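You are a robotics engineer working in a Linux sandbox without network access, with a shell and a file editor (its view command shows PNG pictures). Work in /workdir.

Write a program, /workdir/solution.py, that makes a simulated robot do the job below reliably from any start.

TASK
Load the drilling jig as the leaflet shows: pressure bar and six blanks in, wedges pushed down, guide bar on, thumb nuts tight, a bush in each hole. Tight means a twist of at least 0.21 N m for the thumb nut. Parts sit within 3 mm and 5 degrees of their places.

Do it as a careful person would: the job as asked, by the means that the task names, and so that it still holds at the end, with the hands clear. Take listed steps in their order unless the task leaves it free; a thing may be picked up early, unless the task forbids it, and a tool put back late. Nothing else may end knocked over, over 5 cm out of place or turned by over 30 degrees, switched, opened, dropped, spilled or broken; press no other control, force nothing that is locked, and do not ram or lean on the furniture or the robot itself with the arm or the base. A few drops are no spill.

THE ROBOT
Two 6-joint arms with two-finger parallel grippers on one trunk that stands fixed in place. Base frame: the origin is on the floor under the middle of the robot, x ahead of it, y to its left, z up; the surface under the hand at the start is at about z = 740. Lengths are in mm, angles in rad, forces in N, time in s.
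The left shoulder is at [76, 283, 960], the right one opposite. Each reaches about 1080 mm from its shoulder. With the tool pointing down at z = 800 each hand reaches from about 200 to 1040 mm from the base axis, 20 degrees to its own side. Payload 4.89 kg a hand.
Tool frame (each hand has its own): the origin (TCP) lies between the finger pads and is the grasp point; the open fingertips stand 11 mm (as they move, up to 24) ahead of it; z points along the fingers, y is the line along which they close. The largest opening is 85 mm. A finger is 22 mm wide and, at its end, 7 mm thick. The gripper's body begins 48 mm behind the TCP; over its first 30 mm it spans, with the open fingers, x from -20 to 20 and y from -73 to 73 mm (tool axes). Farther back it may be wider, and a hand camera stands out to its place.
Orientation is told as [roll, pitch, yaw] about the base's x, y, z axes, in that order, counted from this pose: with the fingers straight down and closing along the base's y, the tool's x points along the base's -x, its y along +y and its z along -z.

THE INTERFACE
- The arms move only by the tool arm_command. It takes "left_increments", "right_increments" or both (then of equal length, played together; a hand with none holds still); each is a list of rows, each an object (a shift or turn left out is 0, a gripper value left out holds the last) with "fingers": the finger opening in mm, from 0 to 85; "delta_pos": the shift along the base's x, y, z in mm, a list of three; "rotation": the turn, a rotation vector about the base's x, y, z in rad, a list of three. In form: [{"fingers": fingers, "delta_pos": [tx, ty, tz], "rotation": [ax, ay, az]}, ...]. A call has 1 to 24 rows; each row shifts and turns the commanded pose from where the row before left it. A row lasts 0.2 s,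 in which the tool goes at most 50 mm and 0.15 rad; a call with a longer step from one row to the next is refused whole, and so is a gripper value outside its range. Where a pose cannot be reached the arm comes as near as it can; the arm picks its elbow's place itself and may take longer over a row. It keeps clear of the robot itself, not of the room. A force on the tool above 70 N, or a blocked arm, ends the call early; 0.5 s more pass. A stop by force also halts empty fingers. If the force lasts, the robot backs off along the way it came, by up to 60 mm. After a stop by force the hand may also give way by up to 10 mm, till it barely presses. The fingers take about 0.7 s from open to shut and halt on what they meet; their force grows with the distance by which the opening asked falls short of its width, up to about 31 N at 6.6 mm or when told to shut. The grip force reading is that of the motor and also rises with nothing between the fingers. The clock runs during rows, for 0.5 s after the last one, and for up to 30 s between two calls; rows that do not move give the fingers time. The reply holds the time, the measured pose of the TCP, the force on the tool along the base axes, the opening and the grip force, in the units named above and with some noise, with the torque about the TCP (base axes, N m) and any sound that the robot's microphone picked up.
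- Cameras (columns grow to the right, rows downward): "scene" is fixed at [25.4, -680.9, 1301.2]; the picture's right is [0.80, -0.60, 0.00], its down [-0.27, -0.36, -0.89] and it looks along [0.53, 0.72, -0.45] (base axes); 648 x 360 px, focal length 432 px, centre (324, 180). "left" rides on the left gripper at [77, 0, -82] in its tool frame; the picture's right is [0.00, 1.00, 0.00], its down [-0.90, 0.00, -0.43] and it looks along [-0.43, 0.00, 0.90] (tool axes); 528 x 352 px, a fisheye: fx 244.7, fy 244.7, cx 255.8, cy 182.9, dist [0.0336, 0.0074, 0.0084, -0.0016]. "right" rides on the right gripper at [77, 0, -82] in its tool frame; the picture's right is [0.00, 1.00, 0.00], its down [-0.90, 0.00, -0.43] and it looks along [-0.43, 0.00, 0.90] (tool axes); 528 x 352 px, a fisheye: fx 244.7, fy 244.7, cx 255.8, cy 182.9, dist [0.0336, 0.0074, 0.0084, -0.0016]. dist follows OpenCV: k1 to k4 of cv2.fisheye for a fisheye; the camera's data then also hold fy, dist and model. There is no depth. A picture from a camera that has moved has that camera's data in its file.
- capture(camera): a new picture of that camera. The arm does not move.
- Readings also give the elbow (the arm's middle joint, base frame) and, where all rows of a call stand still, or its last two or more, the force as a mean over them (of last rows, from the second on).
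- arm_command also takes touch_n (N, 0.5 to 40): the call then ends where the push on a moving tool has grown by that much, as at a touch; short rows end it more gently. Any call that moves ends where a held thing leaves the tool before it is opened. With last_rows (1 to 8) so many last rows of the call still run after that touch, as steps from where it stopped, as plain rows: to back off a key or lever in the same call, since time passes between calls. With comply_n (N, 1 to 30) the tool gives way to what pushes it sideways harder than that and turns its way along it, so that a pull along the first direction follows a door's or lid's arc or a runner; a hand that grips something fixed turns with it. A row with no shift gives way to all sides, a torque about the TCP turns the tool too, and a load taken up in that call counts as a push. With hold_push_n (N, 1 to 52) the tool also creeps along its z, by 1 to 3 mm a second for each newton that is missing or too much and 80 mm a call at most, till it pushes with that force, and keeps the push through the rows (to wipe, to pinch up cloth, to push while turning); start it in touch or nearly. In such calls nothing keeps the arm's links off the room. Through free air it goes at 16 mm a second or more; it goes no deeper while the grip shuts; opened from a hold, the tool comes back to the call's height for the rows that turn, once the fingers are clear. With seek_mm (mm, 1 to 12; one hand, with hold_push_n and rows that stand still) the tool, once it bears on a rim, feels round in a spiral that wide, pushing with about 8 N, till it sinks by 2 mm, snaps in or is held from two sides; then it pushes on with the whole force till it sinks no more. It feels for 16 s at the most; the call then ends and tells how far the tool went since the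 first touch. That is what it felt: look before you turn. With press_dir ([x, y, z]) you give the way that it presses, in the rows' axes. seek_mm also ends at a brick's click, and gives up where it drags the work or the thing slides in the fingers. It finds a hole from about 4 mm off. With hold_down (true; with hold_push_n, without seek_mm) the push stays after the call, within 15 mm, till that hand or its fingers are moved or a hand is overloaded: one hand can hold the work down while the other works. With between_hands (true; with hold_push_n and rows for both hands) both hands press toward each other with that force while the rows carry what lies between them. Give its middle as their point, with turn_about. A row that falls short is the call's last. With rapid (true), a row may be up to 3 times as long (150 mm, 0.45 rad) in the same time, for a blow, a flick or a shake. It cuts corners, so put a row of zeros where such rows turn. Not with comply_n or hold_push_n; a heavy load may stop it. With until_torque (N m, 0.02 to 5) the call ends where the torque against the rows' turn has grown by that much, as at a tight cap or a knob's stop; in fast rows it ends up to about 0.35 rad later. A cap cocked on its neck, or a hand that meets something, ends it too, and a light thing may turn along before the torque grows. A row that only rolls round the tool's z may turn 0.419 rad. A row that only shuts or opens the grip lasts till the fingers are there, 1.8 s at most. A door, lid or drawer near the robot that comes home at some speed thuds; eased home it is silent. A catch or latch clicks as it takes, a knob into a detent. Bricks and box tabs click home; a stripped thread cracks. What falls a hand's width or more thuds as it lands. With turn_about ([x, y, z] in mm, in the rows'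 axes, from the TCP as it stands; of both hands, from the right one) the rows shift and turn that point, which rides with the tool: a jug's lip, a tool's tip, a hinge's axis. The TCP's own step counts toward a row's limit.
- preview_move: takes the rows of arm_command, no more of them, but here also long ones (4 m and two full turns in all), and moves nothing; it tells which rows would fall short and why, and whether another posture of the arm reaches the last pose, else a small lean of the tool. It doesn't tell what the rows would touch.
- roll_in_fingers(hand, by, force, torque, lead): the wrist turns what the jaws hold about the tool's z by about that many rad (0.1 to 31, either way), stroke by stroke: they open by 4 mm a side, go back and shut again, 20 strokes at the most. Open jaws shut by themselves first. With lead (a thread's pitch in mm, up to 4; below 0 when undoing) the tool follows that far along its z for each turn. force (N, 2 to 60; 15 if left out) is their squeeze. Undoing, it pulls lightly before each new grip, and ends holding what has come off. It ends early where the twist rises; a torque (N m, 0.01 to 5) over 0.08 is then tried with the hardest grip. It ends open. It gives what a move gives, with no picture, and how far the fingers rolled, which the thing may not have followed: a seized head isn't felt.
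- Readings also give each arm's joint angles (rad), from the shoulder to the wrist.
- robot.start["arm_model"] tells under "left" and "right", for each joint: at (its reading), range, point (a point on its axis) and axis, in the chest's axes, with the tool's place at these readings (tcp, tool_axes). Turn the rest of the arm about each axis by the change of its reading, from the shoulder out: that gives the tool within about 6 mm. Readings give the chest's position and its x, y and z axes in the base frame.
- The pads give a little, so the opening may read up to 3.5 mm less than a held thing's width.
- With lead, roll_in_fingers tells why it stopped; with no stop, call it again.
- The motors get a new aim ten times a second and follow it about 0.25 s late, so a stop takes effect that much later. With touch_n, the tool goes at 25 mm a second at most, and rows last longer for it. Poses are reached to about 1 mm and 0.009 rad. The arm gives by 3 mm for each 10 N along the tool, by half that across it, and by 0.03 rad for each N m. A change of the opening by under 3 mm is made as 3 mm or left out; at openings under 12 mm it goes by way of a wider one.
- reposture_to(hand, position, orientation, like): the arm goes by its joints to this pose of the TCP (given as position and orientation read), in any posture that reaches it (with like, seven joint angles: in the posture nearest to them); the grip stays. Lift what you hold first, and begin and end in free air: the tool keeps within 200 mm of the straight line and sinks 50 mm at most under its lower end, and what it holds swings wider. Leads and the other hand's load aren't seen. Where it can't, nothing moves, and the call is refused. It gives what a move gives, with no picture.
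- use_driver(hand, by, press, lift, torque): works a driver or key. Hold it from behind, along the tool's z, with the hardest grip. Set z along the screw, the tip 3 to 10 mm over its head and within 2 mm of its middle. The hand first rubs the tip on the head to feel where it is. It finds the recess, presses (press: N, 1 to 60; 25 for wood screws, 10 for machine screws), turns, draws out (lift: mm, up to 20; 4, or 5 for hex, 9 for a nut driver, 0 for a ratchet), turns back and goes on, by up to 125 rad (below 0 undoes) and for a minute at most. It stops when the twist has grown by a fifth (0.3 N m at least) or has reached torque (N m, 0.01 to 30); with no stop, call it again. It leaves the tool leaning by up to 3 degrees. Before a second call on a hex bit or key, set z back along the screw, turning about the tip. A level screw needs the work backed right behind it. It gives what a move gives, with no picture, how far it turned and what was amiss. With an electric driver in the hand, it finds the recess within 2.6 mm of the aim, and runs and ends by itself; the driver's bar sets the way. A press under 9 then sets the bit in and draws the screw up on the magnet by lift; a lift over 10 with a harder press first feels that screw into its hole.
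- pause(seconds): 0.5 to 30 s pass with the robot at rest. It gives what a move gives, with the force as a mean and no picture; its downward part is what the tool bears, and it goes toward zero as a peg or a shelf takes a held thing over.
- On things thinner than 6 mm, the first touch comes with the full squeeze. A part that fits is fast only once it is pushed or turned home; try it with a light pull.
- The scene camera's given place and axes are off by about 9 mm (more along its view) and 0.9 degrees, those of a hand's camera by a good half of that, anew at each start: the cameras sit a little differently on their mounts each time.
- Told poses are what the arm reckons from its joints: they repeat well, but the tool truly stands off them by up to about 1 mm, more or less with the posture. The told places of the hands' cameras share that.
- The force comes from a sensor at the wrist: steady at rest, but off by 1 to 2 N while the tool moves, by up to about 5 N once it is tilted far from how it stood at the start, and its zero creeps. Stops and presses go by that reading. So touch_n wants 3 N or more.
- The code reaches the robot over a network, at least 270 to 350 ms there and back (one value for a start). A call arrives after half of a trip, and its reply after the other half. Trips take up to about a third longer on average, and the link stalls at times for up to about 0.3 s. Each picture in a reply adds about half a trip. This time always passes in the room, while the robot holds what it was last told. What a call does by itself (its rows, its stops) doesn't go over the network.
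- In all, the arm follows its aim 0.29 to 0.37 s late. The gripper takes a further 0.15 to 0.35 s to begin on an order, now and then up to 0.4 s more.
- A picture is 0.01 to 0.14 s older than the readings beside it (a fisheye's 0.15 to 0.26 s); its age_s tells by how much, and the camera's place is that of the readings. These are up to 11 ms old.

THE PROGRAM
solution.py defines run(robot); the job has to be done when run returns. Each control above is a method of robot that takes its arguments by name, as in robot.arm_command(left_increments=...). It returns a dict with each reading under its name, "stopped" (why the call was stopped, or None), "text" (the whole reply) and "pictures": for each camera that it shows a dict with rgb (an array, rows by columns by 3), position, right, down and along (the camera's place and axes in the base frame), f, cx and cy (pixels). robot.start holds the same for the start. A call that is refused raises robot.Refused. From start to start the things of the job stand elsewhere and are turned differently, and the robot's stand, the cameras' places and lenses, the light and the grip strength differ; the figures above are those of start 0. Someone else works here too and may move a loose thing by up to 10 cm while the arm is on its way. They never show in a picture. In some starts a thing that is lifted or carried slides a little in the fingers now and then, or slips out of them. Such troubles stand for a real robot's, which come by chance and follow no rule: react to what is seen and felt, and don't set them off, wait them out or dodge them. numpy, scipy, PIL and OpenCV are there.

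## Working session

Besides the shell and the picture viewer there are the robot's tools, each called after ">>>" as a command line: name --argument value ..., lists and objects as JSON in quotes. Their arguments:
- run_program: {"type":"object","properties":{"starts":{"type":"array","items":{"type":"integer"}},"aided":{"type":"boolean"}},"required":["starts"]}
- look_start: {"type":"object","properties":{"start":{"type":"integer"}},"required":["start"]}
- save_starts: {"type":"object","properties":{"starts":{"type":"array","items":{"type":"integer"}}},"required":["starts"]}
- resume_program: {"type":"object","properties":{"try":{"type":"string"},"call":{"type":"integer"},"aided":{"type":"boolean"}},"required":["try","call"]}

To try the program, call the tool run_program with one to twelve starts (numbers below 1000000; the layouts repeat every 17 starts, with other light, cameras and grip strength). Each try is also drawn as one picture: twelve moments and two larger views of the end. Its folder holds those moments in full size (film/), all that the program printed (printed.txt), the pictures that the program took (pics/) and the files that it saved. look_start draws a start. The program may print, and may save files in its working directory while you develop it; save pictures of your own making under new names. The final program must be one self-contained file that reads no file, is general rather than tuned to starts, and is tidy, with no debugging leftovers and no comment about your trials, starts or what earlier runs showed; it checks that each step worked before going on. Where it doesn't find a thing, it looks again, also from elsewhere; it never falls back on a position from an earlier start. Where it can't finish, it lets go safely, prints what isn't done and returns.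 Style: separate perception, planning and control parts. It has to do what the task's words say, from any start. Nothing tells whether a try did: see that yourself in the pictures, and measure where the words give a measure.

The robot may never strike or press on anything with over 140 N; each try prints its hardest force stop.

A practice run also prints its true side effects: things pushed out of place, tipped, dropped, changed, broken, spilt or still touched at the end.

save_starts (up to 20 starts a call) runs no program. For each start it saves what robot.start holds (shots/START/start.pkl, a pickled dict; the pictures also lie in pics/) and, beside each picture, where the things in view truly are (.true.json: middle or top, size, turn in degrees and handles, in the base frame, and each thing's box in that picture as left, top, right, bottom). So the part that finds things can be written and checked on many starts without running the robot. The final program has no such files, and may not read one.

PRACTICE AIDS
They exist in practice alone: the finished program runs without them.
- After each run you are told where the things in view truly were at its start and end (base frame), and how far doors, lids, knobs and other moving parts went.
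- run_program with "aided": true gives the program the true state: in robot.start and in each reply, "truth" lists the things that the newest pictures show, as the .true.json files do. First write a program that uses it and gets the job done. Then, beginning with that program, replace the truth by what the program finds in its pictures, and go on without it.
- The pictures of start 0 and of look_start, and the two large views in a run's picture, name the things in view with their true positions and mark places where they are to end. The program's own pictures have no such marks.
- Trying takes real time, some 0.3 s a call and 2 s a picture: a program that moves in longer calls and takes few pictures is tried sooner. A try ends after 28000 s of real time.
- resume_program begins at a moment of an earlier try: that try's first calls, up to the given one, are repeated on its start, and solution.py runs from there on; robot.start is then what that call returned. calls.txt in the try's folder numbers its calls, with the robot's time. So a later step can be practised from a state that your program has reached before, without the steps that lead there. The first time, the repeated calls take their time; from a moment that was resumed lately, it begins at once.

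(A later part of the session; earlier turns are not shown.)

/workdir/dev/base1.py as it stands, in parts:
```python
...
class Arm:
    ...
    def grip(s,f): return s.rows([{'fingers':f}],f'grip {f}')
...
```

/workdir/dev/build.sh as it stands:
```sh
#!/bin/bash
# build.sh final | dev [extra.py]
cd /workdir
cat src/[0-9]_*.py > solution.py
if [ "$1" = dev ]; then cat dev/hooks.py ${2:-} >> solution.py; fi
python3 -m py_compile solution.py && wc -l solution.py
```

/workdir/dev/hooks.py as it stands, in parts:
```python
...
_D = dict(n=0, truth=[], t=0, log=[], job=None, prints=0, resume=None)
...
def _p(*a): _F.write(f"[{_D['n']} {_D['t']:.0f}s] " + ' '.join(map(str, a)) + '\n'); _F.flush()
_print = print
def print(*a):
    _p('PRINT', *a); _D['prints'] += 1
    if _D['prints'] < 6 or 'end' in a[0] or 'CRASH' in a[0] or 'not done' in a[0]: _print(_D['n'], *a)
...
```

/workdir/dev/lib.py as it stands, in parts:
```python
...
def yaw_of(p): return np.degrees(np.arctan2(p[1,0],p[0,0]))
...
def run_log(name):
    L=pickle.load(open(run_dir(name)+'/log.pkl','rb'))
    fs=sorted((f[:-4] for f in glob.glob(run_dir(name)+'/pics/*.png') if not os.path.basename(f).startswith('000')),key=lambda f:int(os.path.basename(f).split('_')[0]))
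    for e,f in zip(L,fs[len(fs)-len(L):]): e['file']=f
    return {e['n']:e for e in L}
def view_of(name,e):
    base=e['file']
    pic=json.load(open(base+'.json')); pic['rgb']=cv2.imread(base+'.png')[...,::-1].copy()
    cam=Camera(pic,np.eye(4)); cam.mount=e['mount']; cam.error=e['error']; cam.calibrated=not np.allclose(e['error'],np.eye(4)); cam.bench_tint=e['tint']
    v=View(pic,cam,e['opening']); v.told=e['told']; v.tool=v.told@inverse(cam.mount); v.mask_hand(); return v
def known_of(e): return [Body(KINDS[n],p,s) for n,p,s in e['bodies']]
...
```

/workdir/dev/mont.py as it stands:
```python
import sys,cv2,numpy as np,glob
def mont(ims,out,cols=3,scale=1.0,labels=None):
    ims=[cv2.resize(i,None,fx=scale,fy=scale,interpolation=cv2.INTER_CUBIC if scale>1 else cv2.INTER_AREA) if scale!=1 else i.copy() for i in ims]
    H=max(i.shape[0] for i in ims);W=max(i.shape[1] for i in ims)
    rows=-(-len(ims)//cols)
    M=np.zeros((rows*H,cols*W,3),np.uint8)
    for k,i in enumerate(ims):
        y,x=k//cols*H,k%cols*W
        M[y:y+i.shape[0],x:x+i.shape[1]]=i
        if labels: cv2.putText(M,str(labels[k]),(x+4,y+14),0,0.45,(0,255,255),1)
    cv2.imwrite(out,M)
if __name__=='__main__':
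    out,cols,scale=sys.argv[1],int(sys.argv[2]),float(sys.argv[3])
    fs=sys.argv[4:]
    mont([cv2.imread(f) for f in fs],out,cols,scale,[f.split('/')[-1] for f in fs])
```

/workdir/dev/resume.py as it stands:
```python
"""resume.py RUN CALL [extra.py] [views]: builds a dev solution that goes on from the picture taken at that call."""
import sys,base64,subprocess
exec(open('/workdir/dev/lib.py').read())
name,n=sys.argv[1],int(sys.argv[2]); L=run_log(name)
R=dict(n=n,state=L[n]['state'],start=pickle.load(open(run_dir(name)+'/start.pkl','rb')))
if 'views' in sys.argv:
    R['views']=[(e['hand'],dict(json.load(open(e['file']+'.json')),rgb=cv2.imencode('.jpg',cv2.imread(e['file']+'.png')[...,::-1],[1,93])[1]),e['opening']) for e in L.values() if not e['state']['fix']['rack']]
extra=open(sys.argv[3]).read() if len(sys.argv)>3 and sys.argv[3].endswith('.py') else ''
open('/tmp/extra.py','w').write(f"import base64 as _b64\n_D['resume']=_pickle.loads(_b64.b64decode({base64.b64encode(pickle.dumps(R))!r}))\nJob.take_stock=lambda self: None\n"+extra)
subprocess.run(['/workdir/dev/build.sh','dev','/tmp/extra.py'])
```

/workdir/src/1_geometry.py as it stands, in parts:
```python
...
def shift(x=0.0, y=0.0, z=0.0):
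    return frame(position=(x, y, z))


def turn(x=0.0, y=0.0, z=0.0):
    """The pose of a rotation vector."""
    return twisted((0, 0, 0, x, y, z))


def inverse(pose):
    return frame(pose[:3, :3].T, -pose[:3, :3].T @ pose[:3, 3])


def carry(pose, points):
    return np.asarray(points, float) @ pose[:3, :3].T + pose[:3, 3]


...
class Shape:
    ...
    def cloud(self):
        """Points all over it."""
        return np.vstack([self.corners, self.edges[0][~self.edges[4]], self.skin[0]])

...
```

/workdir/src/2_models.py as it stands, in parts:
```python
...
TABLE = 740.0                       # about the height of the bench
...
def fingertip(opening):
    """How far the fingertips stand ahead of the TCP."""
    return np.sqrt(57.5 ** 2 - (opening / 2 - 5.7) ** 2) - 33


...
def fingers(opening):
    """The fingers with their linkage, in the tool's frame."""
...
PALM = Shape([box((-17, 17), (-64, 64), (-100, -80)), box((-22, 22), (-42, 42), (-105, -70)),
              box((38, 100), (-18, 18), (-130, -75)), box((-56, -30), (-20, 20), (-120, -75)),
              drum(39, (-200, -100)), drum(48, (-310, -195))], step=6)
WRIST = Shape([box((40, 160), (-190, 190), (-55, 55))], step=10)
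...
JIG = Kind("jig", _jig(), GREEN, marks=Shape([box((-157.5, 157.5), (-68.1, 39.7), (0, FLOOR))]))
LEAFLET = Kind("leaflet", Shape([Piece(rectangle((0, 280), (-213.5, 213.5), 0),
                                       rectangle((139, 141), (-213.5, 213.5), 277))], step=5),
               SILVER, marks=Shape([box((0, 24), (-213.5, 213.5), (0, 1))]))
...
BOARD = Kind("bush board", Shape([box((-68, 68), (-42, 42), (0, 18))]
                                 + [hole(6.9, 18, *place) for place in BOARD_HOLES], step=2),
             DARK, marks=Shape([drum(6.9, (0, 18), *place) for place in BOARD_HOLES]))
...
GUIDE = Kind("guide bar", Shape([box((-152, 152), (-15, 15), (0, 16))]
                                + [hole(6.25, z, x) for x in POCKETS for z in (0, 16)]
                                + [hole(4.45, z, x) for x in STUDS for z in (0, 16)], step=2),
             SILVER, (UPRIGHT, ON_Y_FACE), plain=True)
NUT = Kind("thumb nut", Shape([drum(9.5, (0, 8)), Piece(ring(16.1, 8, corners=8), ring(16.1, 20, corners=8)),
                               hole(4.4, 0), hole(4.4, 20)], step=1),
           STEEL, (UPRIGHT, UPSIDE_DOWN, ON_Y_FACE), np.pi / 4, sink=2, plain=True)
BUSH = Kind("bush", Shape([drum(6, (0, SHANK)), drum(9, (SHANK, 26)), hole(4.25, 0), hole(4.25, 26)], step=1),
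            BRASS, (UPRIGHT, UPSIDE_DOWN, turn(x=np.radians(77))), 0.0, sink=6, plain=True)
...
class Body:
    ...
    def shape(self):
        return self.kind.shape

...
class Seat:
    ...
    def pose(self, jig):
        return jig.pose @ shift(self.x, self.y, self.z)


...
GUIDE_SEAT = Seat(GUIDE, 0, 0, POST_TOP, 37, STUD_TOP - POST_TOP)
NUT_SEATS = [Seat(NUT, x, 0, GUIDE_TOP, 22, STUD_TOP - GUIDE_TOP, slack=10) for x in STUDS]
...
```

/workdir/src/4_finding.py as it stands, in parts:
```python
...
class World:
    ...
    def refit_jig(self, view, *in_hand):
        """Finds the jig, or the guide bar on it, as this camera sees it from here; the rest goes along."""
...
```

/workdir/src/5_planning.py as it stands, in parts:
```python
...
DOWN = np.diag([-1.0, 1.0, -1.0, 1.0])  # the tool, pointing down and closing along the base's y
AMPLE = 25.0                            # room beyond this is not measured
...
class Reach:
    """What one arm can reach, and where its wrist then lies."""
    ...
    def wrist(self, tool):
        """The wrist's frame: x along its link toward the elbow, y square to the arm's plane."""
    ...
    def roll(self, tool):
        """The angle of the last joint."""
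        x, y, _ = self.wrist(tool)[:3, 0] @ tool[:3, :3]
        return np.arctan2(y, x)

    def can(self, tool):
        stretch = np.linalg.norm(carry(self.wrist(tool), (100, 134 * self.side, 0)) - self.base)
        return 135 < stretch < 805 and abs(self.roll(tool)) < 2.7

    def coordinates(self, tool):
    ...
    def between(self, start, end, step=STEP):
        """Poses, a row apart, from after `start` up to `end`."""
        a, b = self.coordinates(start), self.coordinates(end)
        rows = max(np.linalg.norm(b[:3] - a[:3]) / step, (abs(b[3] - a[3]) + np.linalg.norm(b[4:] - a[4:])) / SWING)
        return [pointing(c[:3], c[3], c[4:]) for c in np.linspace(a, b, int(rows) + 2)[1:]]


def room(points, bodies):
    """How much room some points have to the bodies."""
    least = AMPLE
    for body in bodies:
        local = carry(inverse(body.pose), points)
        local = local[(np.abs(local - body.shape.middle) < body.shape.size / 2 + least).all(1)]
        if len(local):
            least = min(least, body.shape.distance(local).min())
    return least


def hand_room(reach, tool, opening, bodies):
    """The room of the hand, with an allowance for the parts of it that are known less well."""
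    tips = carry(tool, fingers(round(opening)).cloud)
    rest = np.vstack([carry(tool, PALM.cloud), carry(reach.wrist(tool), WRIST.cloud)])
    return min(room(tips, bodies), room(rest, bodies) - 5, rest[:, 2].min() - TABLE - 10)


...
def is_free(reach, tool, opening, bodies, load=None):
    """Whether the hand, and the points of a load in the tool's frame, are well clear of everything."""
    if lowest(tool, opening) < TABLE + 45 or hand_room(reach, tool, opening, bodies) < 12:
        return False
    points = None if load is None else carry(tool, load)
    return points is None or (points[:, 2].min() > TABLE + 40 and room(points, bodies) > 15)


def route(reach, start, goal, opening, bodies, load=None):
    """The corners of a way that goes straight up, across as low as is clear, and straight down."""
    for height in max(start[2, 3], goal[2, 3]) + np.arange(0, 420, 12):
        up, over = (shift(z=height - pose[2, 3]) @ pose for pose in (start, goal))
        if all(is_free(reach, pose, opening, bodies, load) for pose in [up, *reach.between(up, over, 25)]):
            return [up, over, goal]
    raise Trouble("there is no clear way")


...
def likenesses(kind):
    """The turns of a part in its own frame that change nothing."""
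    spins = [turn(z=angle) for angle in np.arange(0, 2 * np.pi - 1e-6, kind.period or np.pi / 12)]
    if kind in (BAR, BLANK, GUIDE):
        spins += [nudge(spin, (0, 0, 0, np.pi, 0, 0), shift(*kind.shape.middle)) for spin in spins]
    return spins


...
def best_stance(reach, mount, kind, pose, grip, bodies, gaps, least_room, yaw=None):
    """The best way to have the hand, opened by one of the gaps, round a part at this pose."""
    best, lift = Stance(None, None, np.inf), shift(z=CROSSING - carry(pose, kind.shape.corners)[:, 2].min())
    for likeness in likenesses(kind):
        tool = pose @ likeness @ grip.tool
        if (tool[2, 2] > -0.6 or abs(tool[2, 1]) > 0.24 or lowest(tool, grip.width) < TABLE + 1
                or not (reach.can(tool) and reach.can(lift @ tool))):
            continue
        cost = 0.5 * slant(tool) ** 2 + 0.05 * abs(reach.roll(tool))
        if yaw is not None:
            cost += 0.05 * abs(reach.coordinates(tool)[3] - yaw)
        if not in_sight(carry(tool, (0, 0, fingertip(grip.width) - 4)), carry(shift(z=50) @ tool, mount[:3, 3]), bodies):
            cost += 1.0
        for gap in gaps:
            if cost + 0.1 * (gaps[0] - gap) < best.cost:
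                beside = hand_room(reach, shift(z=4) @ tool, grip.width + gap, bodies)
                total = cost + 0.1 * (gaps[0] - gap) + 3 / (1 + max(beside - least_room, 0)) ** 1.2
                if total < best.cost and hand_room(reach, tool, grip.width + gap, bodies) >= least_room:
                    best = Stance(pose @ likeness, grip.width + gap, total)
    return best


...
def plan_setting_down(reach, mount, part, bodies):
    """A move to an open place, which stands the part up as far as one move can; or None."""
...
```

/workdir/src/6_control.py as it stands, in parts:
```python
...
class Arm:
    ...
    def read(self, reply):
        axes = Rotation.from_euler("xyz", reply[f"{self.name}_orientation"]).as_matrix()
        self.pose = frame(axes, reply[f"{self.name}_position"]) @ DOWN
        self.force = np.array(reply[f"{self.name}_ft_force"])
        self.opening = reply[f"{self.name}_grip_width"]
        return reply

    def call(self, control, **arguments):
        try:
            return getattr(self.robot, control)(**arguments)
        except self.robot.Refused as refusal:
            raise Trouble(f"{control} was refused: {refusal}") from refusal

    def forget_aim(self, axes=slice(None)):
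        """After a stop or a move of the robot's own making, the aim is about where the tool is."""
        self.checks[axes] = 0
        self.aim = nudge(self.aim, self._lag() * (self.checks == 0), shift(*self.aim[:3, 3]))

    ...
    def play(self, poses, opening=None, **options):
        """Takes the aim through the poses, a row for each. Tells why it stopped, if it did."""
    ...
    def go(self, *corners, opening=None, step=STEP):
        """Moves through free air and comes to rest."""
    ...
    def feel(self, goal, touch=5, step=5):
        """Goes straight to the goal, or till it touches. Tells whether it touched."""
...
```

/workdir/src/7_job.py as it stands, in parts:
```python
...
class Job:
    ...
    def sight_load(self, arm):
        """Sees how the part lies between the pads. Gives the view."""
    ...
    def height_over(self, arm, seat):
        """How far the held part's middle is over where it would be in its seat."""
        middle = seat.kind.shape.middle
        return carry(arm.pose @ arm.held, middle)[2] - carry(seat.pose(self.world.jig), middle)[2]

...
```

```bash
cd /workdir; python3 - <<'E'
exec(open('/workdir/dev/lib.py').read())
L=run_log('025_start39'); print([n for n in L if 210<n<235])
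ims=[cv2.resize(view_of('',L[n]).rgb[...,::-1],None,fx=1.5,fy=1.5,interpolation=cv2.INTER_CUBIC) for n in [n for n in L if 215<n<231]]
mont(ims,'/tmp/o.png',2,1.0,['a','b','c','d'][:len(ims)])
print([t for t in L[[n for n in L if 222<n<231][-1]]['truth'] if 'guide' in t['name']])
L=run_log('025_start44'); e=L[max(L)]
for b in known_of(e): 
    if b.kind in(JIG,LEAFLET,BUSH,BOARD): print(b.kind.name,b.pose[:3,3],yaw_of(b.pose))
E
grep -h -B1 -A1 "roll_in.*strokes: [27]'" runs/02[3-5]*/log.txt | grep -E "feel|roll" | cut -c1-120 | paste - - | cut -c1-250
```

```text
[213, 219, 226, 228, 230, 233]
[{'name': 'guide bar', 'centre': [687.0, -31.0, 903.0], 'size': [304.0, 30.0, 16.0], 'yaw': 90.0, 'tilt': 5, 'foot_top_z': [882.0, 924.0]}]
jig [637.37  20.   740.14] -89.91238844933088
leaflet [766.8  137.73 740.  ] -6.991850544191754
bush board [ 652.68 -284.73  740.  ] -0.022995581659753267
bush [707.4   29.08 740.01] 0.0
bush [ 644.67 -187.15  740.01] 0.0
bush [ 717.13 -186.37  740.01] 0.0
bush [ 814.31 -162.12  740.01] 0.0
bush [ 810.01 -334.73  740.01] 0.0
bush [707.9  -89.44 745.8 ] -98.09881544670439
[243 650s]    feel True rest[ 1.2 -1.1 10.9] rot[-0.2 -0.1 -0. ] F[ 0.3 -2.1 -4.1] w29.4	[244 717s]    ! roll_in_fingers None ['fingers rolled: 18.675', 'strokes: 7']
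[258 859s]    feel True rest[-0.1 -1.2  8.6] rot[-0.2 -0.  -0.1] F[-1.9 -1.9  0.4] w29.1	[259 926s]    ! roll_in_fingers None ['fingers rolled: 17.453', 'strokes: 7']
[246 637s]    feel True rest[-0.9 -0.  10.5] rot[-0.1 -0.1  0.1] F[ 0.  -0.5  0.3] w29.6	[247 705s]    ! roll_in_fingers None ['fingers rolled: 17.802', 'strokes: 7']
[261 834s]    feel True rest[-0.5 -0.2 10.1] rot[-0.1 -0.1 -0.2] F[ 0.1 -0.5  0.5] w29.6	[262 902s]    ! roll_in_fingers None ['fingers rolled: 18.151', 'strokes: 7']
[246 647s]    feel True rest[ 0.4  0.4 11.6] rot[-0.2  0.   0.1] F[-0.1  0.8  1.3] w29.7	[247 669s]    ! roll_in_fingers the grip shut on nothing ['heard: thud', 'fingers rolled: 2.269', 'strokes: 2']
[265 713s]    feel True rest[-0.2 -1.  10.2] rot[ 0.1  0.  -0.2] F[-0.6 -0.6  1. ] w29.7	[266 780s]    ! roll_in_fingers None ['fingers rolled: 17.977', 'strokes: 7']
[232 623s]    feel True rest[-0.3  0.7 10.5] rot[ 0.1 -0.   0.1] F[ 0.2 -0.2  1.1] w29.6	[233 689s]    ! roll_in_fingers None ['fingers rolled: 17.802', 'strokes: 7']
[247 820s]    feel True rest[-0.9  0.7  9.9] rot[-0.2  0.   0.1] F[-3.6 -0.4  0.9] w29.6	[248 888s]    ! roll_in_fingers None ['fingers rolled: 19.722', 'strokes: 7']
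[236 635s]    feel True rest[ 0.3 -0.4 10.8] rot[ 0.2 -0.1  0.1] F[ 0.1 -0.1  0.2] w29.5	[237 703s]    ! roll_in_fingers None ['fingers rolled: 17.802', 'strokes: 7']
[251 840s]    feel True rest[ 0.   0.  10.4] rot[-0.1 -0.   0.1] F[0.8 0.5 0.1] w29.5	[252 908s]    ! roll_in_fingers None ['fingers rolled: 18.151', 'strokes: 7']
[230 610s]    feel True rest[-0.1  0.2 12.5] rot[ 0.  -0.2  0.1] F[ 0.2 -0.2 -0.4] w29.5	[231 677s]    ! roll_in_fingers None ['fingers rolled: 17.802', 'strokes: 7']
[245 816s]    feel True rest[-0.5  0.4 10.3] rot[ 0. -0.  0.] F[-0.3 -1.2  0.7] w29.5	[246 884s]    ! roll_in_fingers None ['fingers rolled: 18.151', 'strokes: 7']
[230 607s]    feel True rest[-0.4 -0.9 10.7] rot[-0.   0.4 -0.2] F[-3.7 -2.   0.7] w29.6	[231 673s]    ! roll_in_fingers None ['fingers rolled: 17.802', 'strokes: 7']
[245 804s]    feel True rest[-0.5 -0.7 10.2] rot[-0.   0.  -0.1] F[-2.5 -1.8  1.9] w29.6	[246 872s]    ! roll_in_fingers None ['fingers rolled: 18.151', 'strokes: 7']
```

View /tmp/o.png

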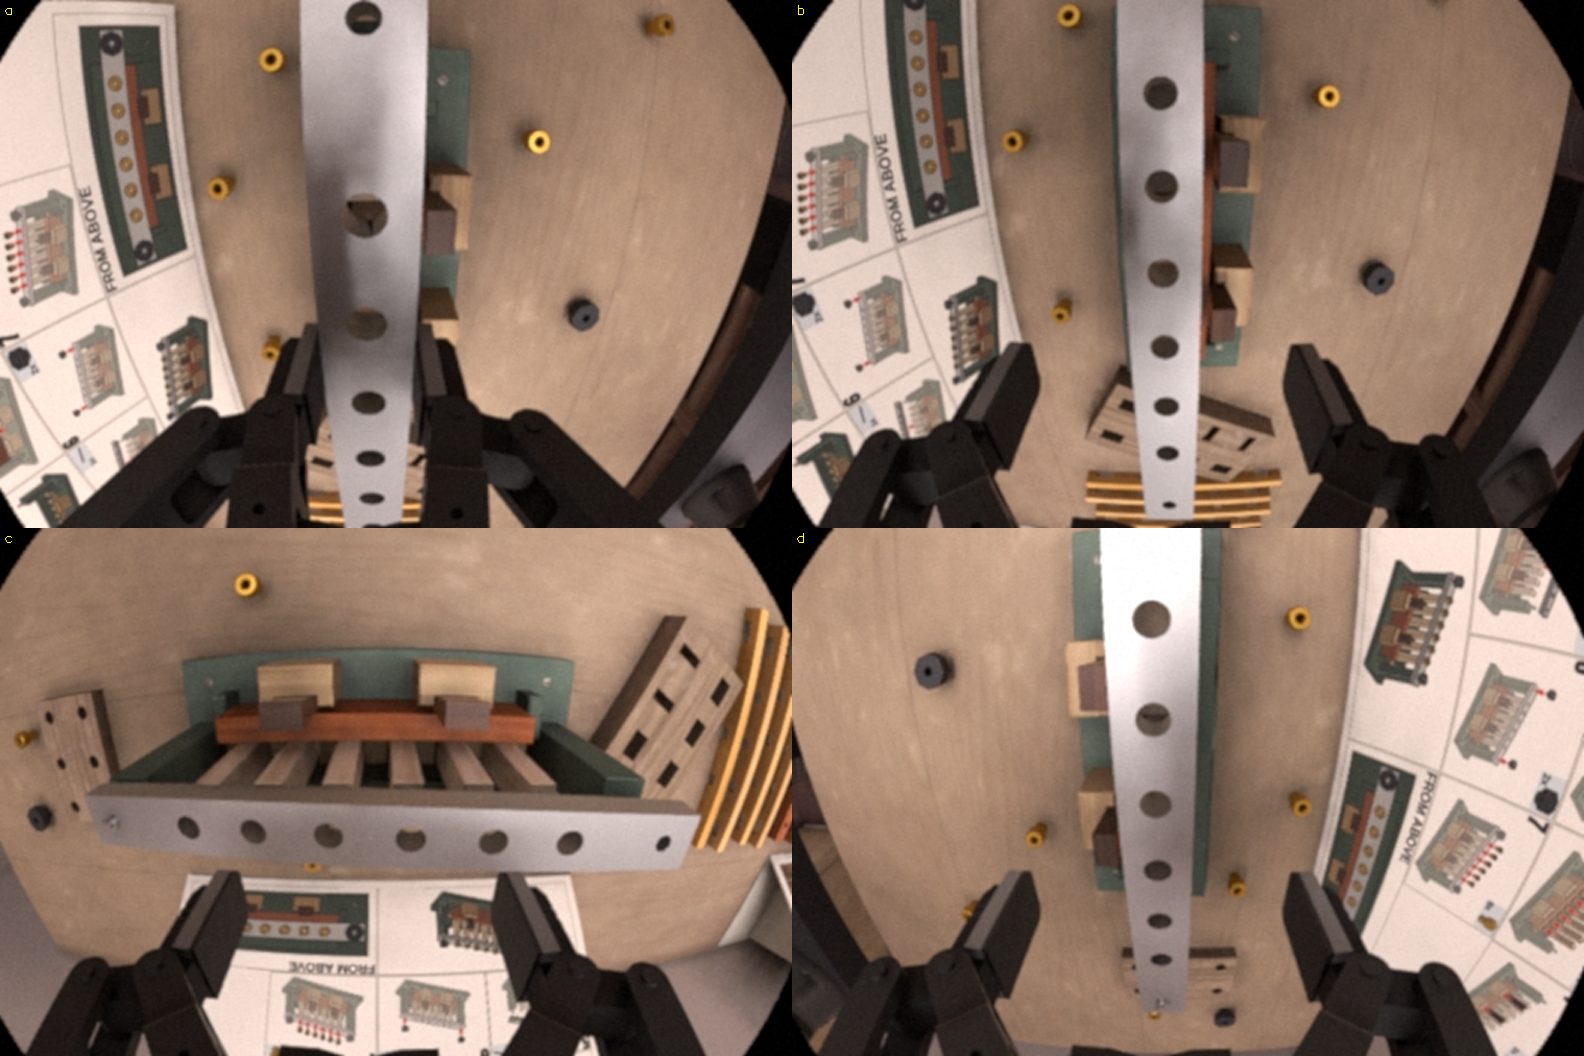

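```bash
cd /workdir; python3 - <<'E'
def sub(f,a,b):
    s=open(f).read(); assert s.count(a)==1,(f,a,s.count(a))
    open(f,'w').write(s.replace(a,b))
sub('src/6_control.py','''        self.force = np.array(reply[f"{self.name}_ft_force"])
''','''        self.force, self.torque = np.array(reply[f"{self.name}_ft_force"]), np.array(reply[f"{self.name}_torque"])
''')
sub('src/5_planning.py','''    """The corners of a way that goes straight up, across as low as is clear, and straight down."""
    for height in max(start[2, 3], goal[2, 3]) + np.arange(0, 420, 12):
        up, over = (shift(z=height - pose[2, 3]) @ pose for pose in (start, goal))
        if all(is_free(reach, pose, opening, bodies, load) for pose in [up, *reach.between(up, over, 25)]):
            return [up, over, goal]
''','''    """The corners of a way that goes straight up, across as low as is clear, and straight down."""
    for height in np.arange(min(start[2, 3], goal[2, 3]), TABLE + 550, 12):
        up, over = (shift(z=max(height - pose[2, 3], 0)) @ pose for pose in (start, goal))
        way = [up, over, *reach.between(up, over, 25)]
        if all(reach.can(pose, slack=8) and is_free(reach, pose, opening, bodies, load) for pose in way):
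            return [up, over, goal]
''')
sub('src/5_planning.py','''    def can(self, tool):
        stretch = np.linalg.norm(carry(self.wrist(tool), (100, 134 * self.side, 0)) - self.base)
        return 135 < stretch < 805 and abs(self.roll(tool)) < 2.7
''','''    def can(self, tool, slack=0.0):
        """Whether the arm reaches a pose with something to spare; `slack` gives some of that up."""
        stretch = np.linalg.norm(carry(self.wrist(tool), (100, 134 * self.side, 0)) - self.base)
        return 135 - 3 * slack < stretch < 805 + slack and abs(self.roll(tool)) < 2.7 + slack / 30
''')
E
cat > dev/ex30.py <<'E'
def _exp(self):
    arm, w, seat = self.right, self.world, GUIDE_SEAT
    w.refit_jig(self.sight_load(arm), arm.part)
    like = max(likenesses(GUIDE), key=lambda l: np.trace((inverse(seat.pose(w.jig) @ l) @ arm.pose @ arm.held)[:3, :3]))
    _p('held', arm.held[:3, 3], 'grip x in jig', (inverse(w.jig.pose) @ arm.pose)[:3, 3])
    R = w.jig.pose[:3, :3]
    for dx, ya, yb in [(0,0,0),(0,-1,-1),(0,1,1),(0,-1,1),(0,1,-1),(0,-2,-2),(0,2,2),(0,-3,-3),(0,3,3),(1,0,0),(-1,0,0),(2,0,0),(-2,0,0),(3,0,0),(-3,0,0)]:
        tool = seat.pose(w.jig) @ shift(dx, (ya + yb) / 2) @ turn(z=(yb - ya) / 270) @ like @ inverse(arm.held)
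        arm.go(shift(z=seat.mouth + 5) @ tool); f0, t0 = arm.force, arm.torque
        _print('---', dx, ya, yb, 'lag', (arm.pose - arm.aim)[:3, 3] @ R)
        for z in (1.5, 0, -1.5, -3, -4.5, -6, -7.5):
            p = shift(z=seat.mouth + z) @ tool
            arm.play([p] * 3)
            f, t = (arm.force - f0) @ R, (arm.torque - t0) @ R
            if abs(t[1]) > 0.05 or np.abs(f).max() > 0.7 or z < -7: _print('  ', z, f, (t * 100).round(), round(self.height_over(arm, seat) - seat.mouth, 1))
            if abs(t[1]) > 0.22 or f[2] > 4: break
        arm.go(shift(z=seat.mouth + 5) @ tool, step=4)
    self.sight_load(arm)
Job.steps = lambda self: [('exp', partial(_exp, self))]
Job.recover = lambda self: None
Job.withdraw = lambda self: None
ATTEMPTS = 1
E
python3 dev/resume.py 025_start39 219 dev/ex30.py
```

```text
1738 solution.py
```

>>> resume_program --try "runs/025_start39" --call 219 --aided true

```text
start 39: the program ran to its end; ended at 706 s after 74 calls; force stops 0; side effects: dj bar is still touched; picture: runs/026_start39/film.png
truly, at the start (base frame, mm): pressure bar middle [409.0, -104.0, 765.0], turned 174.0 degrees; guide bar middle [672.0, -249.0, 748.0], turned 2.0 degrees; slat blank middle [625.0, 289.0, 806.0], turned -117.0 degrees; slat blank middle [668.0, 267.0, 806.0], turned -117.0 degrees; slat blank middle [710.0, 245.0, 806.0], turned -117.0 degrees; slat blank middle [753.0, 223.0, 806.0], turned -117.0 degrees; slat blank middle [685.0, 195.0, 806.0], turned -117.0 degrees; slat blank middle [727.0, 173.0, 806.0], turned -117.0 degrees; clamping wedge middle [599.0, 239.0, 786.0], turned -117.0 degrees; clamping wedge middle [642.0, 217.0, 786.0], turned -117.0 degrees; drill bush middle [807.0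, -91.0, 753.0], turned 173.0 degrees; drill bush middle [671.0, -413.0, 753.0], turned -92.0 degrees; drill bush middle [459.0, -234.0, 753.0], turned 174.0 degrees; drill bush middle [567.0, -125.0, 753.0], turned 55.0 degrees; drill bush middle [758.0, -182.0, 753.0], turned 86.0 degrees; drill bush middle [786.0, 65.0, 753.0], turned -56.0 degrees
truly, at the end (base frame, mm): pressure bar middle [667.0, -31.0, 785.0], turned -90.0 degrees; guide bar middle [689.0, -30.0, 915.0], turned 90.0 degrees; slat blank middle [688.0, 21.0, 820.0], turned -90.0 degrees; slat blank middle [688.0, 55.0, 820.0], turned -90.0 degrees; slat blank middle [688.0, -13.0, 820.0], turned -90.0 degrees; slat blank middle [688.0, -115.0, 820.0], turned -90.0 degrees; slat blank middle [688.0, -47.0, 820.0], turned -90.0 degrees; slat blank middle [688.0, -81.0, 820.0], turned -90.0 degrees; clamping wedge middle [653.0, -81.0, 806.0], turned -90.0 degrees; clamping wedge middle [653.0, 20.0, 806.0], turned -90.0 degrees; drill bush middle [807.0, -91.0, 753.0], turned 173.0 degrees; drill bush middle [671.0, -413.0, 753.0], turned -92.0 degrees; drill bush middle [459.0, -234.0, 753.0], turned 174.0 degrees; drill bush middle [567.0, -125.0, 753.0], turned 55.0 degrees; drill bush middle [758.0, -182.0, 753.0], turned 86.0 degrees; drill bush middle [786.0, 65.0, 753.0], turned -56.0 degrees
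--- 0 0 0 lag [ 0.1 -0.8 -0.2]
   -1.5 [ 0.1 -0.2  1.8] [ 3. 35.  1.] -0.3
--- 0 -1 -1 lag [-0.1  0.3 -0. ]
   1.5 [ 0.1 -0.9  0.4] [13.  0.  1.] 1.8
   0 [-2.  -0.   1.7] [3. 8. 7.] 0.7
   -1.5 [-1.6 -0.3  0.2] [9. 4. 2.] -1.5
   -3 [-0.5 -0.1  1. ] [ 3. -2.  1.] -2.5
   -4.5 [ 0.1 -0.1  0.7] [3. 5. 2.] -4.6
   -7.5 [-0.4 -0.3  0.6] [ 2. -1.  2.] -6.9
--- 0 1 1 lag [ 0.3 -0.4  0.1]
   0 [0.1 0.3 4.3] [-3. 14.  1.] 1.3
--- 0 -1 1 lag [ 0.1 -0.1 -0.4]
   1.5 [-0.1  0.  -0.2] [-0.  6.  0.] 1.5
   0 [-0.9 -1.2  2.2] [ 8.  6. -2.] 1.1
   -1.5 [-1.7 -0.9  5.3] [-1.  5. -9.] 0.8
--- 0 1 -1 lag [ 0.1  0.2 -0.3]
   1.5 [ 0.2 -0.1  0.9] [2. 7. 0.] 1.3
   0 [-0.1 -0.3  4.2] [-0.  5.  3.] 1.2
--- 0 -2 -2 lag [0.3 0.3 0.1]
   0 [-0.9  0.7  1.4] [ 3. -1. -0.] -0.2
   -1.5 [-2.   1.6  2.6] [14. -2. -2.] -0.2
   -3 [-1.7  2.3  1.7] [9. 5. 1.] -2.3
   -4.5 [-1.6  2.5  2.1] [ 3.  7. -1.] -3.7
   -6 [-1.9  2.8  2. ] [5. 7. 1.] -5.2
   -7.5 [-1.8  2.8  2.5] [8. 9. 2.] -6.4
--- 0 2 2 lag [-0.6 -0.7 -0.5]
   1.5 [-1.1 -0.   1.6] [-6. 18.  5.] 2.8
   0 [ 0.5 -0.   1.7] [-3. 18.  4.] 0.4
   -1.5 [ 1.1 -0.9  1.5] [-0. 22. 13.] -1.1
   -3 [ 0.7 -0.7  2.4] [-0. 11.  8.] -1.6
   -4.5 [ 0.8 -0.6  4.9] [-6.  3.  9.] -1.8
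--- 0 -3 -3 lag [-1.2  0.5 -0. ]
   1.5 [0.2 0.4 2.8] [-7. 41.  4.] 2.9
--- 0 3 3 lag [-1.  -1.1 -0.7]
   1.5 [ 1.3 -0.3  1.9] [ 5. 27.  3.] 2.8
--- 1 0 0 lag [-1.9 -0.2 -0.6]
   1.5 [ 0.8 -0.3  2.7] [-2. 35.  7.] 3.0
--- -1 0 0 lag [-0.4 -0.3 -0. ]
   1.5 [ 1.3 -0.4  2.7] [-4. 36.  9.] 3.4
--- 2 0 0 lag [-2.7 -0.3 -0.1]
   1.5 [ 0.2 -0.3  3.5] [-8. 55. 11.] 3.7
--- -2 0 0 lag [ 0.5 -0.   0.3]
   1.5 [1.6 0.1 2.4] [-7. 24.  7.] 3.9
--- 3 0 0 lag [-3.5 -0.4 -0.4]
   1.5 [-1.  -0.9  2.8] [-2. 38. 14.] 2.8
--- -3 0 0 lag [ 1.9 -0.   1.1]
   1.5 [4.2 0.3 1.4] [-7.  7.  2.] 3.3
   0 [ 5.1 -0.4  1.6] [-6.  3. 12.] 1.8
   -1.5 [ 4.5 -0.4  1.3] [-3. 13.  9.] 0.7
   -3 [4.2 0.  1.6] [-6.  7.  8.] -0.4
   -4.5 [ 3.1 -0.5  1.6] [-1.  4. 10.] -2.4
   -6 [ 5.2 -1.1  4.1] [-14.  -4.  19.] -2.6
293 end; cpu 1 seated 9
```

```bash
cd /workdir; cat > dev/ex31.py <<'E'
def _exp(self):
    arm, w, seat = self.right, self.world, NUT_SEATS[0]
    w.refit_jig(self.sight_load(arm), arm.part)
    like = max(likenesses(NUT), key=lambda l: np.trace((inverse(seat.pose(w.jig) @ l) @ arm.pose @ arm.held)[:3, :3]))
    base = seat.pose(w.jig) @ like @ inverse(arm.held)
    _print('fit', (inverse(seat.pose(w.jig)) @ arm.pose @ arm.held)[:3, 3])
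    for dx, dy in [(0,0),(1,0),(2,0),(3,0),(4,0),(-1,0),(-2,0),(-3,0),(-4,0),(0,1),(0,2),(0,3),(0,4),(0,-1),(0,-2),(0,-3),(0,-4)]:
        tool = shift(dx, dy) @ base
        arm.go(shift(z=seat.mouth + 5) @ tool); f0 = arm.force
        out = []
        for z in (7, 5):
            p = shift(z=z) @ tool
            arm.play([p] * 4)
            out.append(f"{(arm.pose - base)[:3, 3]} F{arm.force - f0} w{arm.opening}")
        _print(dx, dy, *out)
        arm.go(shift(z=seat.mouth + 5) @ tool, step=4)
    self.sight_load(arm)
Job.steps = lambda self: [('exp', partial(_exp, self))]
Job.recover = lambda self: None
Job.withdraw = lambda self: None
ATTEMPTS = 1
E
python3 dev/resume.py 025_start36 244 dev/ex31.py
```

```text
1737 solution.py
```

>>> resume_program --try "runs/025_start36" --call 244 --aided true

```text
start 36: the program ran to its end; ended at 775 s after 70 calls; force stops 0; side effects: dj nut2 is still touched; picture: runs/027_start36/film.png
truly, at the start (base frame, mm): pressure bar middle [542.0, -80.0, 765.0], turned 41.0 degrees; guide bar middle [628.0, -287.0, 748.0], turned 178.0 degrees; slat blank middle [536.0, 120.0, 806.0], turned -61.0 degrees; slat blank middle [578.0, 143.0, 806.0], turned -61.0 degrees; slat blank middle [620.0, 167.0, 806.0], turned -61.0 degrees; slat blank middle [661.0, 190.0, 806.0], turned -61.0 degrees; slat blank middle [647.0, 118.0, 806.0], turned -61.0 degrees; slat blank middle [689.0, 141.0, 806.0], turned -61.0 degrees; clamping wedge middle [563.0, 71.0, 786.0], turned -61.0 degrees; clamping wedge middle [605.0, 94.0, 786.0], turned -61.0 degrees; drill bush middle [518.0, -218.0, 753.0], turned 158.0 degrees; drill bush middle [420.0, -360.0, 753.0], turned 153.0 degrees; drill bush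 middle [806.0, -524.0, 753.0], turned 44.0 degrees; drill bush middle [846.0, -206.0, 753.0], turned 27.0 degrees; drill bush middle [564.0, -392.0, 753.0], turned 63.0 degrees; drill bush middle [550.0, -463.0, 753.0], turned 161.0 degrees
truly, at the end (base frame, mm): pressure bar middle [717.0, -81.0, 785.0], turned 90.0 degrees; guide bar middle [739.0, -80.0, 888.0], turned -90.0 degrees; slat blank middle [738.0, -165.0, 820.0], turned -90.0 degrees; slat blank middle [738.0, -131.0, 820.0], turned -90.0 degrees; slat blank middle [738.0, -29.0, 820.0], turned -90.0 degrees; slat blank middle [738.0, 5.0, 820.0], turned -90.0 degrees; slat blank middle [738.0, -97.0, 820.0], turned -90.0 degrees; slat blank middle [738.0, -63.0, 820.0], turned -90.0 degrees; clamping wedge middle [703.0, -131.0, 806.0], turned -90.0 degrees; clamping wedge middle [703.0, -29.0, 806.0], turned -90.0 degrees; drill bush middle [518.0, -218.0, 753.0], turned 158.0 degrees; drill bush middle [420.0, -360.0, 753.0], turned 153.0 degrees; drill bush middle [806.0, -524.0, 753.0], turned 44.0 degrees; drill bush middle [846.0, -206.0, 753.0], turned 27.0 degrees; drill bush middle [564.0, -392.0, 753.0], turned 63.0 degrees; drill bush middle [550.0, -463.0, 753.0], turned 161.0 degrees
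fit [-0.6 -0.2 21.5]
0 0 [-0.2  1.   8.9] F[0.5 0.2 4.4] w29.7 [-0.   0.8  8.9] F[-0.9  1.   8.4] w29.7
1 0 [1.4 0.7 8.8] F[-0.5  0.1  4.3] w29.7 [1.4 0.7 8.8] F[-0.8 -0.4  8.2] w29.7
2 0 [1.7 0.1 8.7] F[-0.4 -0.2  3.4] w29.7 [1.7 0.1 8.7] F[-0.7 -0.2  8.3] w29.7
3 0 [3.6 0.1 8.9] F[ 0.4 -0.3  4.3] w29.7 [3.7 0.1 8.9] F[-0.5 -0.9  9. ] w29.7
4 0 [ 4.4 -0.5  8.7] F[-0.5 -0.3  4. ] w29.7 [ 4.4 -0.4  8.7] F[-1.2 -0.8  8.1] w29.7
-1 0 [-0.7 -0.4  8.3] F[-0.9 -1.   3.3] w29.7 [-0.9 -1.2  6.2] F[-2.3 -3.1  2.5] w29.7
-2 0 [-1.3 -0.8  7.3] F[ 1.7 -1.7  0.7] w29.7 [-1.2 -1.2  6.3] F[ 2.6 -3.8  1.6] w29.7
-3 0 [-2.9  0.3  8.6] F[-0.9  0.5  3. ] w29.7 [-2.9  0.4  8.6] F[-0.7 -0.3  5.5] w29.7
-4 0 [-3.4 -0.1  8.5] F[-0.1  0.2  2.9] w29.7 [-3.4 -0.1  8.5] F[-1.  -0.2  6.3] w29.7
0 1 [-0.1  0.8  8.5] F[0.5 0.2 2.7] w29.7 [-0.1  0.8  8.5] F[0.  0.  6.6] w29.7
0 2 [-0.   1.8  8.4] F[-0.1  1.1  3.2] w29.7 [-0.   1.8  8.4] F[-0.2  0.3  6.9] w29.7
0 3 [-0.2  2.6  8.4] F[-0.3 -0.6  3. ] w29.7 [-0.2  2.6  8.4] F[ 0.2 -0.6  7.1] w29.7
0 4 [-0.2  4.   8.4] F[-0.2 -0.2  3.3] w29.7 [-0.2  4.   8.4] F[0.  0.3 6.4] w29.7
0 -1 [-0.1 -1.   7.9] F[-0.1 -0.4  0.8] w29.7 [-1.  -1.2  5.8] F[-2.6 -1.4  0.9] w29.7
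0 -2 [ 0.3 -2.2  8.3] F[ 0.9 -0.4  3. ] w29.7 [-0.9 -1.4  5.7] F[-3.3  2.2  1.9] w29.7
0 -3 [ 0.3 -3.2  8.4] F[0.8 0.  2.5] w29.7 [ 0.2 -3.2  8.4] F[ 0.3 -0.6  6.7] w29.7
0 -4 [-0.  -4.   8.3] F[ 0.2 -0.2  3.2] w29.7 [-0.  -4.   8.3] F[-0.5 -0.5  7. ] w29.7
314 end; cpu 1 seated 10
```

```bash
cd /workdir; cat > dev/ex31.py <<'E'
def _exp(self):
    arm, w, seat = self.right, self.world, NUT_SEATS[0]
    w.refit_jig(self.sight_load(arm), arm.part)
    like = max(likenesses(NUT), key=lambda l: np.trace((inverse(seat.pose(w.jig) @ l) @ arm.pose @ arm.held)[:3, :3]))
    base = shift(-1, -1.2) @ seat.pose(w.jig) @ like @ inverse(arm.held)
    st = lambda: f"{(arm.pose - base)[:3, 3]} F{arm.force - f0}"
    arm.go(shift(z=seat.mouth + 5) @ base); f0 = arm.force
    for z in (7, 5, 3, 1):
        arm.play([shift(z=z) @ base] * 4); _print(z, st())
    arm.go(shift(z=seat.mouth + 5) @ base, step=4)
    for mode in ('circle', 'seek'):
      for dx, dy in [(0, 0), (1.5,1),(-2,1.5),(0,-3),(3,2),(-3,-2.5)]:
        tool = shift(dx, dy) @ base
        arm.go(shift(z=seat.mouth + 5) @ tool); f0 = arm.force
        if mode == 'circle':
            p = shift(z=5) @ tool
            arm.play([shift(z=9) @ tool] + [p] * 4); out = [st()]
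            for r in (2, 3.5):
                if arm.pose[2, 3] - base[2, 3] < 7: break
                arm.play([shift(r * np.cos(a), r * np.sin(a)) @ p for a in np.arange(18) * np.pi / 8] + [p] * 4); out.append(st())
        else:
            arm.feel(shift(z=3) @ tool, touch=4, step=2); out = [st()]; t = _D['t']
            r = arm.read(arm.call('arm_command', right_increments=[{}] * 3, hold_push_n=8, seek_mm=5)); arm.forget_aim()
            out += [st(), round(_D['t'] - t), r['stopped']]
        _print(mode, dx, dy, *out, arm.opening)
        arm.go(shift(z=seat.mouth + 5 + base[2, 3] - arm.aim[2, 3]) @ arm.aim, step=4)
    self.sight_load(arm)
Job.steps = lambda self: [('exp', partial(_exp, self))]
Job.recover = lambda self: None
Job.withdraw = lambda self: None
ATTEMPTS = 1
E
python3 dev/resume.py 025_start36 244 dev/ex31.py
```

```text
1747 solution.py
```

>>> resume_program --try "runs/025_start36" --call 244

```text
start 36: the program ran to its end; ended at 811 s after 57 calls; force stops 0; side effects: dj nut2 is still touched; picture: runs/028_start36/film.png
truly, at the start (base frame, mm): pressure bar middle [542.0, -80.0, 765.0], turned 41.0 degrees; guide bar middle [628.0, -287.0, 748.0], turned 178.0 degrees; slat blank middle [536.0, 120.0, 806.0], turned -61.0 degrees; slat blank middle [578.0, 143.0, 806.0], turned -61.0 degrees; slat blank middle [620.0, 167.0, 806.0], turned -61.0 degrees; slat blank middle [661.0, 190.0, 806.0], turned -61.0 degrees; slat blank middle [647.0, 118.0, 806.0], turned -61.0 degrees; slat blank middle [689.0, 141.0, 806.0], turned -61.0 degrees; clamping wedge middle [563.0, 71.0, 786.0], turned -61.0 degrees; clamping wedge middle [605.0, 94.0, 786.0], turned -61.0 degrees; drill bush middle [518.0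, -218.0, 753.0], turned 158.0 degrees; drill bush middle [420.0, -360.0, 753.0], turned 153.0 degrees; drill bush middle [806.0, -524.0, 753.0], turned 44.0 degrees; drill bush middle [846.0, -206.0, 753.0], turned 27.0 degrees; drill bush middle [564.0, -392.0, 753.0], turned 63.0 degrees; drill bush middle [550.0, -463.0, 753.0], turned 161.0 degrees
truly, at the end (base frame, mm): pressure bar middle [717.0, -81.0, 785.0], turned 90.0 degrees; guide bar middle [739.0, -80.0, 888.0], turned -90.0 degrees; slat blank middle [738.0, -165.0, 820.0], turned -90.0 degrees; slat blank middle [738.0, -131.0, 820.0], turned -90.0 degrees; slat blank middle [738.0, -29.0, 820.0], turned -90.0 degrees; slat blank middle [738.0, 5.0, 820.0], turned -90.0 degrees; slat blank middle [738.0, -97.0, 820.0], turned -90.0 degrees; slat blank middle [738.0, -63.0, 820.0], turned -90.0 degrees; clamping wedge middle [703.0, -131.0, 806.0], turned -90.0 degrees; clamping wedge middle [703.0, -29.0, 806.0], turned -90.0 degrees; drill bush middle [518.0, -218.0, 753.0], turned 158.0 degrees; drill bush middle [420.0, -360.0, 753.0], turned 153.0 degrees; drill bush middle [806.0, -524.0, 753.0], turned 44.0 degrees; drill bush middle [564.0, -392.0, 753.0], turned 63.0 degrees; drill bush middle [550.0, -463.0, 753.0], turned 161.0 degrees; thumb nut middle [702.0, -530.0, 750.0], turned -172.0 degrees
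7 [0.  0.3 6.4] F[-1.2 -0.1 -2.4]
5 [0.  0.3 6.4] F[ 0.7 -0.1  2.6]
3 [0.  0.3 6.4] F[-0.2 -0.7  6. ]
1 [-0.1  0.3  6.4] F[-0.9 -0.7  9.6]
circle 0 0 [0.2 0.4 6.2] F[-2.4 -2.4  2.3] 29.7
circle 1.5 1 [1.4 1.8 8.8] F[-1.4 -0.2  7.7] [0.1 0.5 6. ] F[-5.2 -5.   3.6] 29.7
circle -2 1.5 [-1.6  2.3  8.5] F[-1.  -0.4  5.2] [0.  0.1 6.2] F[ 3.  -3.2  2.1] 29.7
circle 0 -3 [ 0.4 -2.6  8.5] F[-1.5 -1.3  6.3] [ 0.2 -0.1  6. ] F[0.1 6.5 1.9] 29.7
circle 3 2 [2.9 1.6 8.3] F[-0.6 -0.2  7. ] [3.6 1.8 8.2] F[0.8 0.8 6.4] [0.2 0.2 5.7] F[-8.8 -5.8  4.6] 29.7
circle -3 -2.5 [-2.9 -2.9  8.1] F[-1.7 -1.   5.7] [-2.5 -2.4  8.1] F[ 0.8 -0.7  5.2] [-0.3  0.1  5.7] F[9.3 8.3 1.9] 29.7
seek 0 0 [-0.1  0.2  6. ] F[-0.5  0.4  0.9] [-0.1  0.2  6. ] F[1.3 1.7 1.3] 5 stopped in row 3 (right hand): it sank and bears again, or is held from two sides; the commanded pose is now the measured one 29.7
seek 1.5 1 [1.4 0.6 8.4] F[0. 0. 1.] [0.2 0.1 5.9] F[-1.  -0.6  1.2] 6 stopped in row 3 (right hand): it sank and bears again, or is held from two sides; the commanded pose is now the measured one 29.7
seek -2 1.5 [-2.   1.6  8.3] F[-0.5  0.   1. ] [0.  0.1 5.8] F[0.7 0.6 1. ] 8 stopped in row 3 (right hand): it sank and bears again, or is held from two sides; the commanded pose is now the measured one 29.7
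seek 0 -3 [-0.7 -3.6  8.4] F[ 0.3 -0.4  0.8] [0.1 0.2 5.7] F[ 0.4 -0.2  0.3] 8 stopped in row 3 (right hand): it sank and bears again, or is held from two sides; the commanded pose is now the measured one 29.7
seek 3 2 [2.7 1.7 8.4] F[ 0.6 -0.1  1.1] [0.1 0.2 5.7] F[-0.5 -0.5  1.3] 8 stopped in row 3 (right hand): it sank and bears again, or is held from two sides; the commanded pose is now the measured one 29.7
seek -3 -2.5 [-2.5 -2.2  8.4] F[-0.3  0.4  1.4] [-0.1  0.3  5.6] F[1.2 0.5 0.6] 10 stopped in row 3 (right hand): it sank and bears again, or is held from two sides; the commanded pose is now the measured one 29.7
301 end; cpu 1 seated 10
```

```bash
cd /workdir; python3 - <<'E'
def sub(f,a,b):
    s=open(f).read(); assert s.count(a)==1,(f,a,s.count(a))
    open(f,'w').write(s.replace(a,b))
P='src/5_planning.py'
sub(P,'''def hand_room(reach, tool, opening, bodies):
    """The room of the hand, with an allowance for the parts of it that are known less well."""
    tips = carry(tool, fingers(round(opening)).cloud)
    rest = np.vstack([carry(tool, PALM.cloud), carry(reach.wrist(tool), WRIST.cloud)])
''','''def hand_room(reach, tool, opening, bodies, every=1):
    """The room of the hand (or of every so many of its points); less where its shape is known less well."""
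    tips = carry(tool, fingers(round(opening)).cloud[::every])
    rest = np.vstack([carry(tool, PALM.cloud[::every]), carry(reach.wrist(tool), WRIST.cloud[::every])])
''')
sub(P,'''    least = AMPLE
    for body in bodies:
        local = carry(inverse(body.pose), points)
''','''    least, low, high = AMPLE, points.min(0), points.max(0)
    for body in bodies:
        if np.linalg.norm(body.middle - np.clip(body.middle, low, high)) > body.shape.radius + least:
            continue
        local = carry(inverse(body.pose), points)
''')
sub(P,'''                or not (reach.can(tool) and reach.can(lift @ tool))):
            continue
''','''                or not (reach.can(tool) and reach.can(lift @ tool))
                or hand_room(reach, tool, grip.width + gaps[-1], bodies, every=17) < least_room):
            continue
''')
E
cat > /tmp/t.py <<'E'
exec(open('/workdir/dev/lib.py').read())
S=pickle.load(open('/workdir/runs/024_start36/start.pkl','rb'))
R={h:Reach(np.add(S['arm_model'][h]['point'][0],S['chest position'])) for h in('left','right')}
L=run_log('025_start44'); e=L[max(L)]; B=known_of(e); mount=e['mount']
p=[b for b in B if b.kind is BUSH][0]; O=[b for b in B if b is not p]
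print(len(fingers(25).cloud),len(PALM.cloud),len(WRIST.cloud))
import cProfile,pstats
pr=cProfile.Profile(); pr.enable()
t=time.time(); m=plan_setting_down(R['right'],mount,p,O); print(time.time()-t,m)
pr.disable(); pstats.Stats(pr).sort_stats('cumtime').print_stats(10)
# best achievable room with fine leans and pad offsets
best=[]
for lean in np.radians(np.arange(-50,51,4)):
  for off in(-5,0,5):
    for yaw in np.radians(np.arange(0,360,10)):
        tool=p.pose@shift(z=20.5)@turn(z=yaw)@turn(y=lean)@DOWN@shift(off,0,1.5-fingertip(18))
        if R['right'].can(tool) and hand_room(R['right'],tool,25,O,17)>-3: best.append((round(hand_room(R['right'],tool,25,O),1),round(np.degrees(lean)),off,round(np.degrees(yaw))))
print(sorted(best)[::-1][:12])
E
python3 /tmp/t.py | grep -v '^$' | cut -c1-400
```

```text
2826 1902 792
6.343244791030884 None
         5529731 function calls (5529725 primitive calls) in 6.342 seconds
   Ordered by: cumulative time
   List reduced from 170 to 10 due to restriction <10>
   ncalls  tottime  percall  cumtime  percall filename:lineno(function)
        1    0.000    0.000    6.343    6.343 /workdir/src/5_planning.py:217(plan_setting_down)
        3    0.001    0.000    6.283    2.094 /workdir/src/5_planning.py:192(plan_move)
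      198    0.044    0.000    6.275    0.032 /workdir/src/5_planning.py:169(best_stance)
     2028    0.023    0.000    4.631    0.002 /workdir/src/5_planning.py:74(hand_room)
     4080    0.941    0.000    4.130    0.001 /workdir/src/5_planning.py:61(room)
    11349    0.166    0.000    1.740    0.000 /workdir/src/5_planning.py:28(wrist)
     5079    0.024    0.000    1.516    0.000 /workdir/src/5_planning.py:42(can)
   246673    0.920    0.000    0.977    0.000 /workdir/src/1_geometry.py:43(carry)
[(np.float64(4.2), 26, 0, 50), (np.float64(3.1), 22, -5, 50), (np.float64(2.4), 22, -5, 310), (np.float64(1.6), 26, 5, 50), (np.float64(1.5), 26, 5, 310), (np.float64(0.4), 26, 0, 310), (np.float64(0.2), 26, -5, 60), (np.float64(0.2), 22, 0, 310), (np.float64(0.2), -26, 5, 240), (np.float64(0.1), 26, -5, 300), (np.float64(0.1), 22, 0, 50), (np.float64(-0.9), 30, 0, 300)]
```

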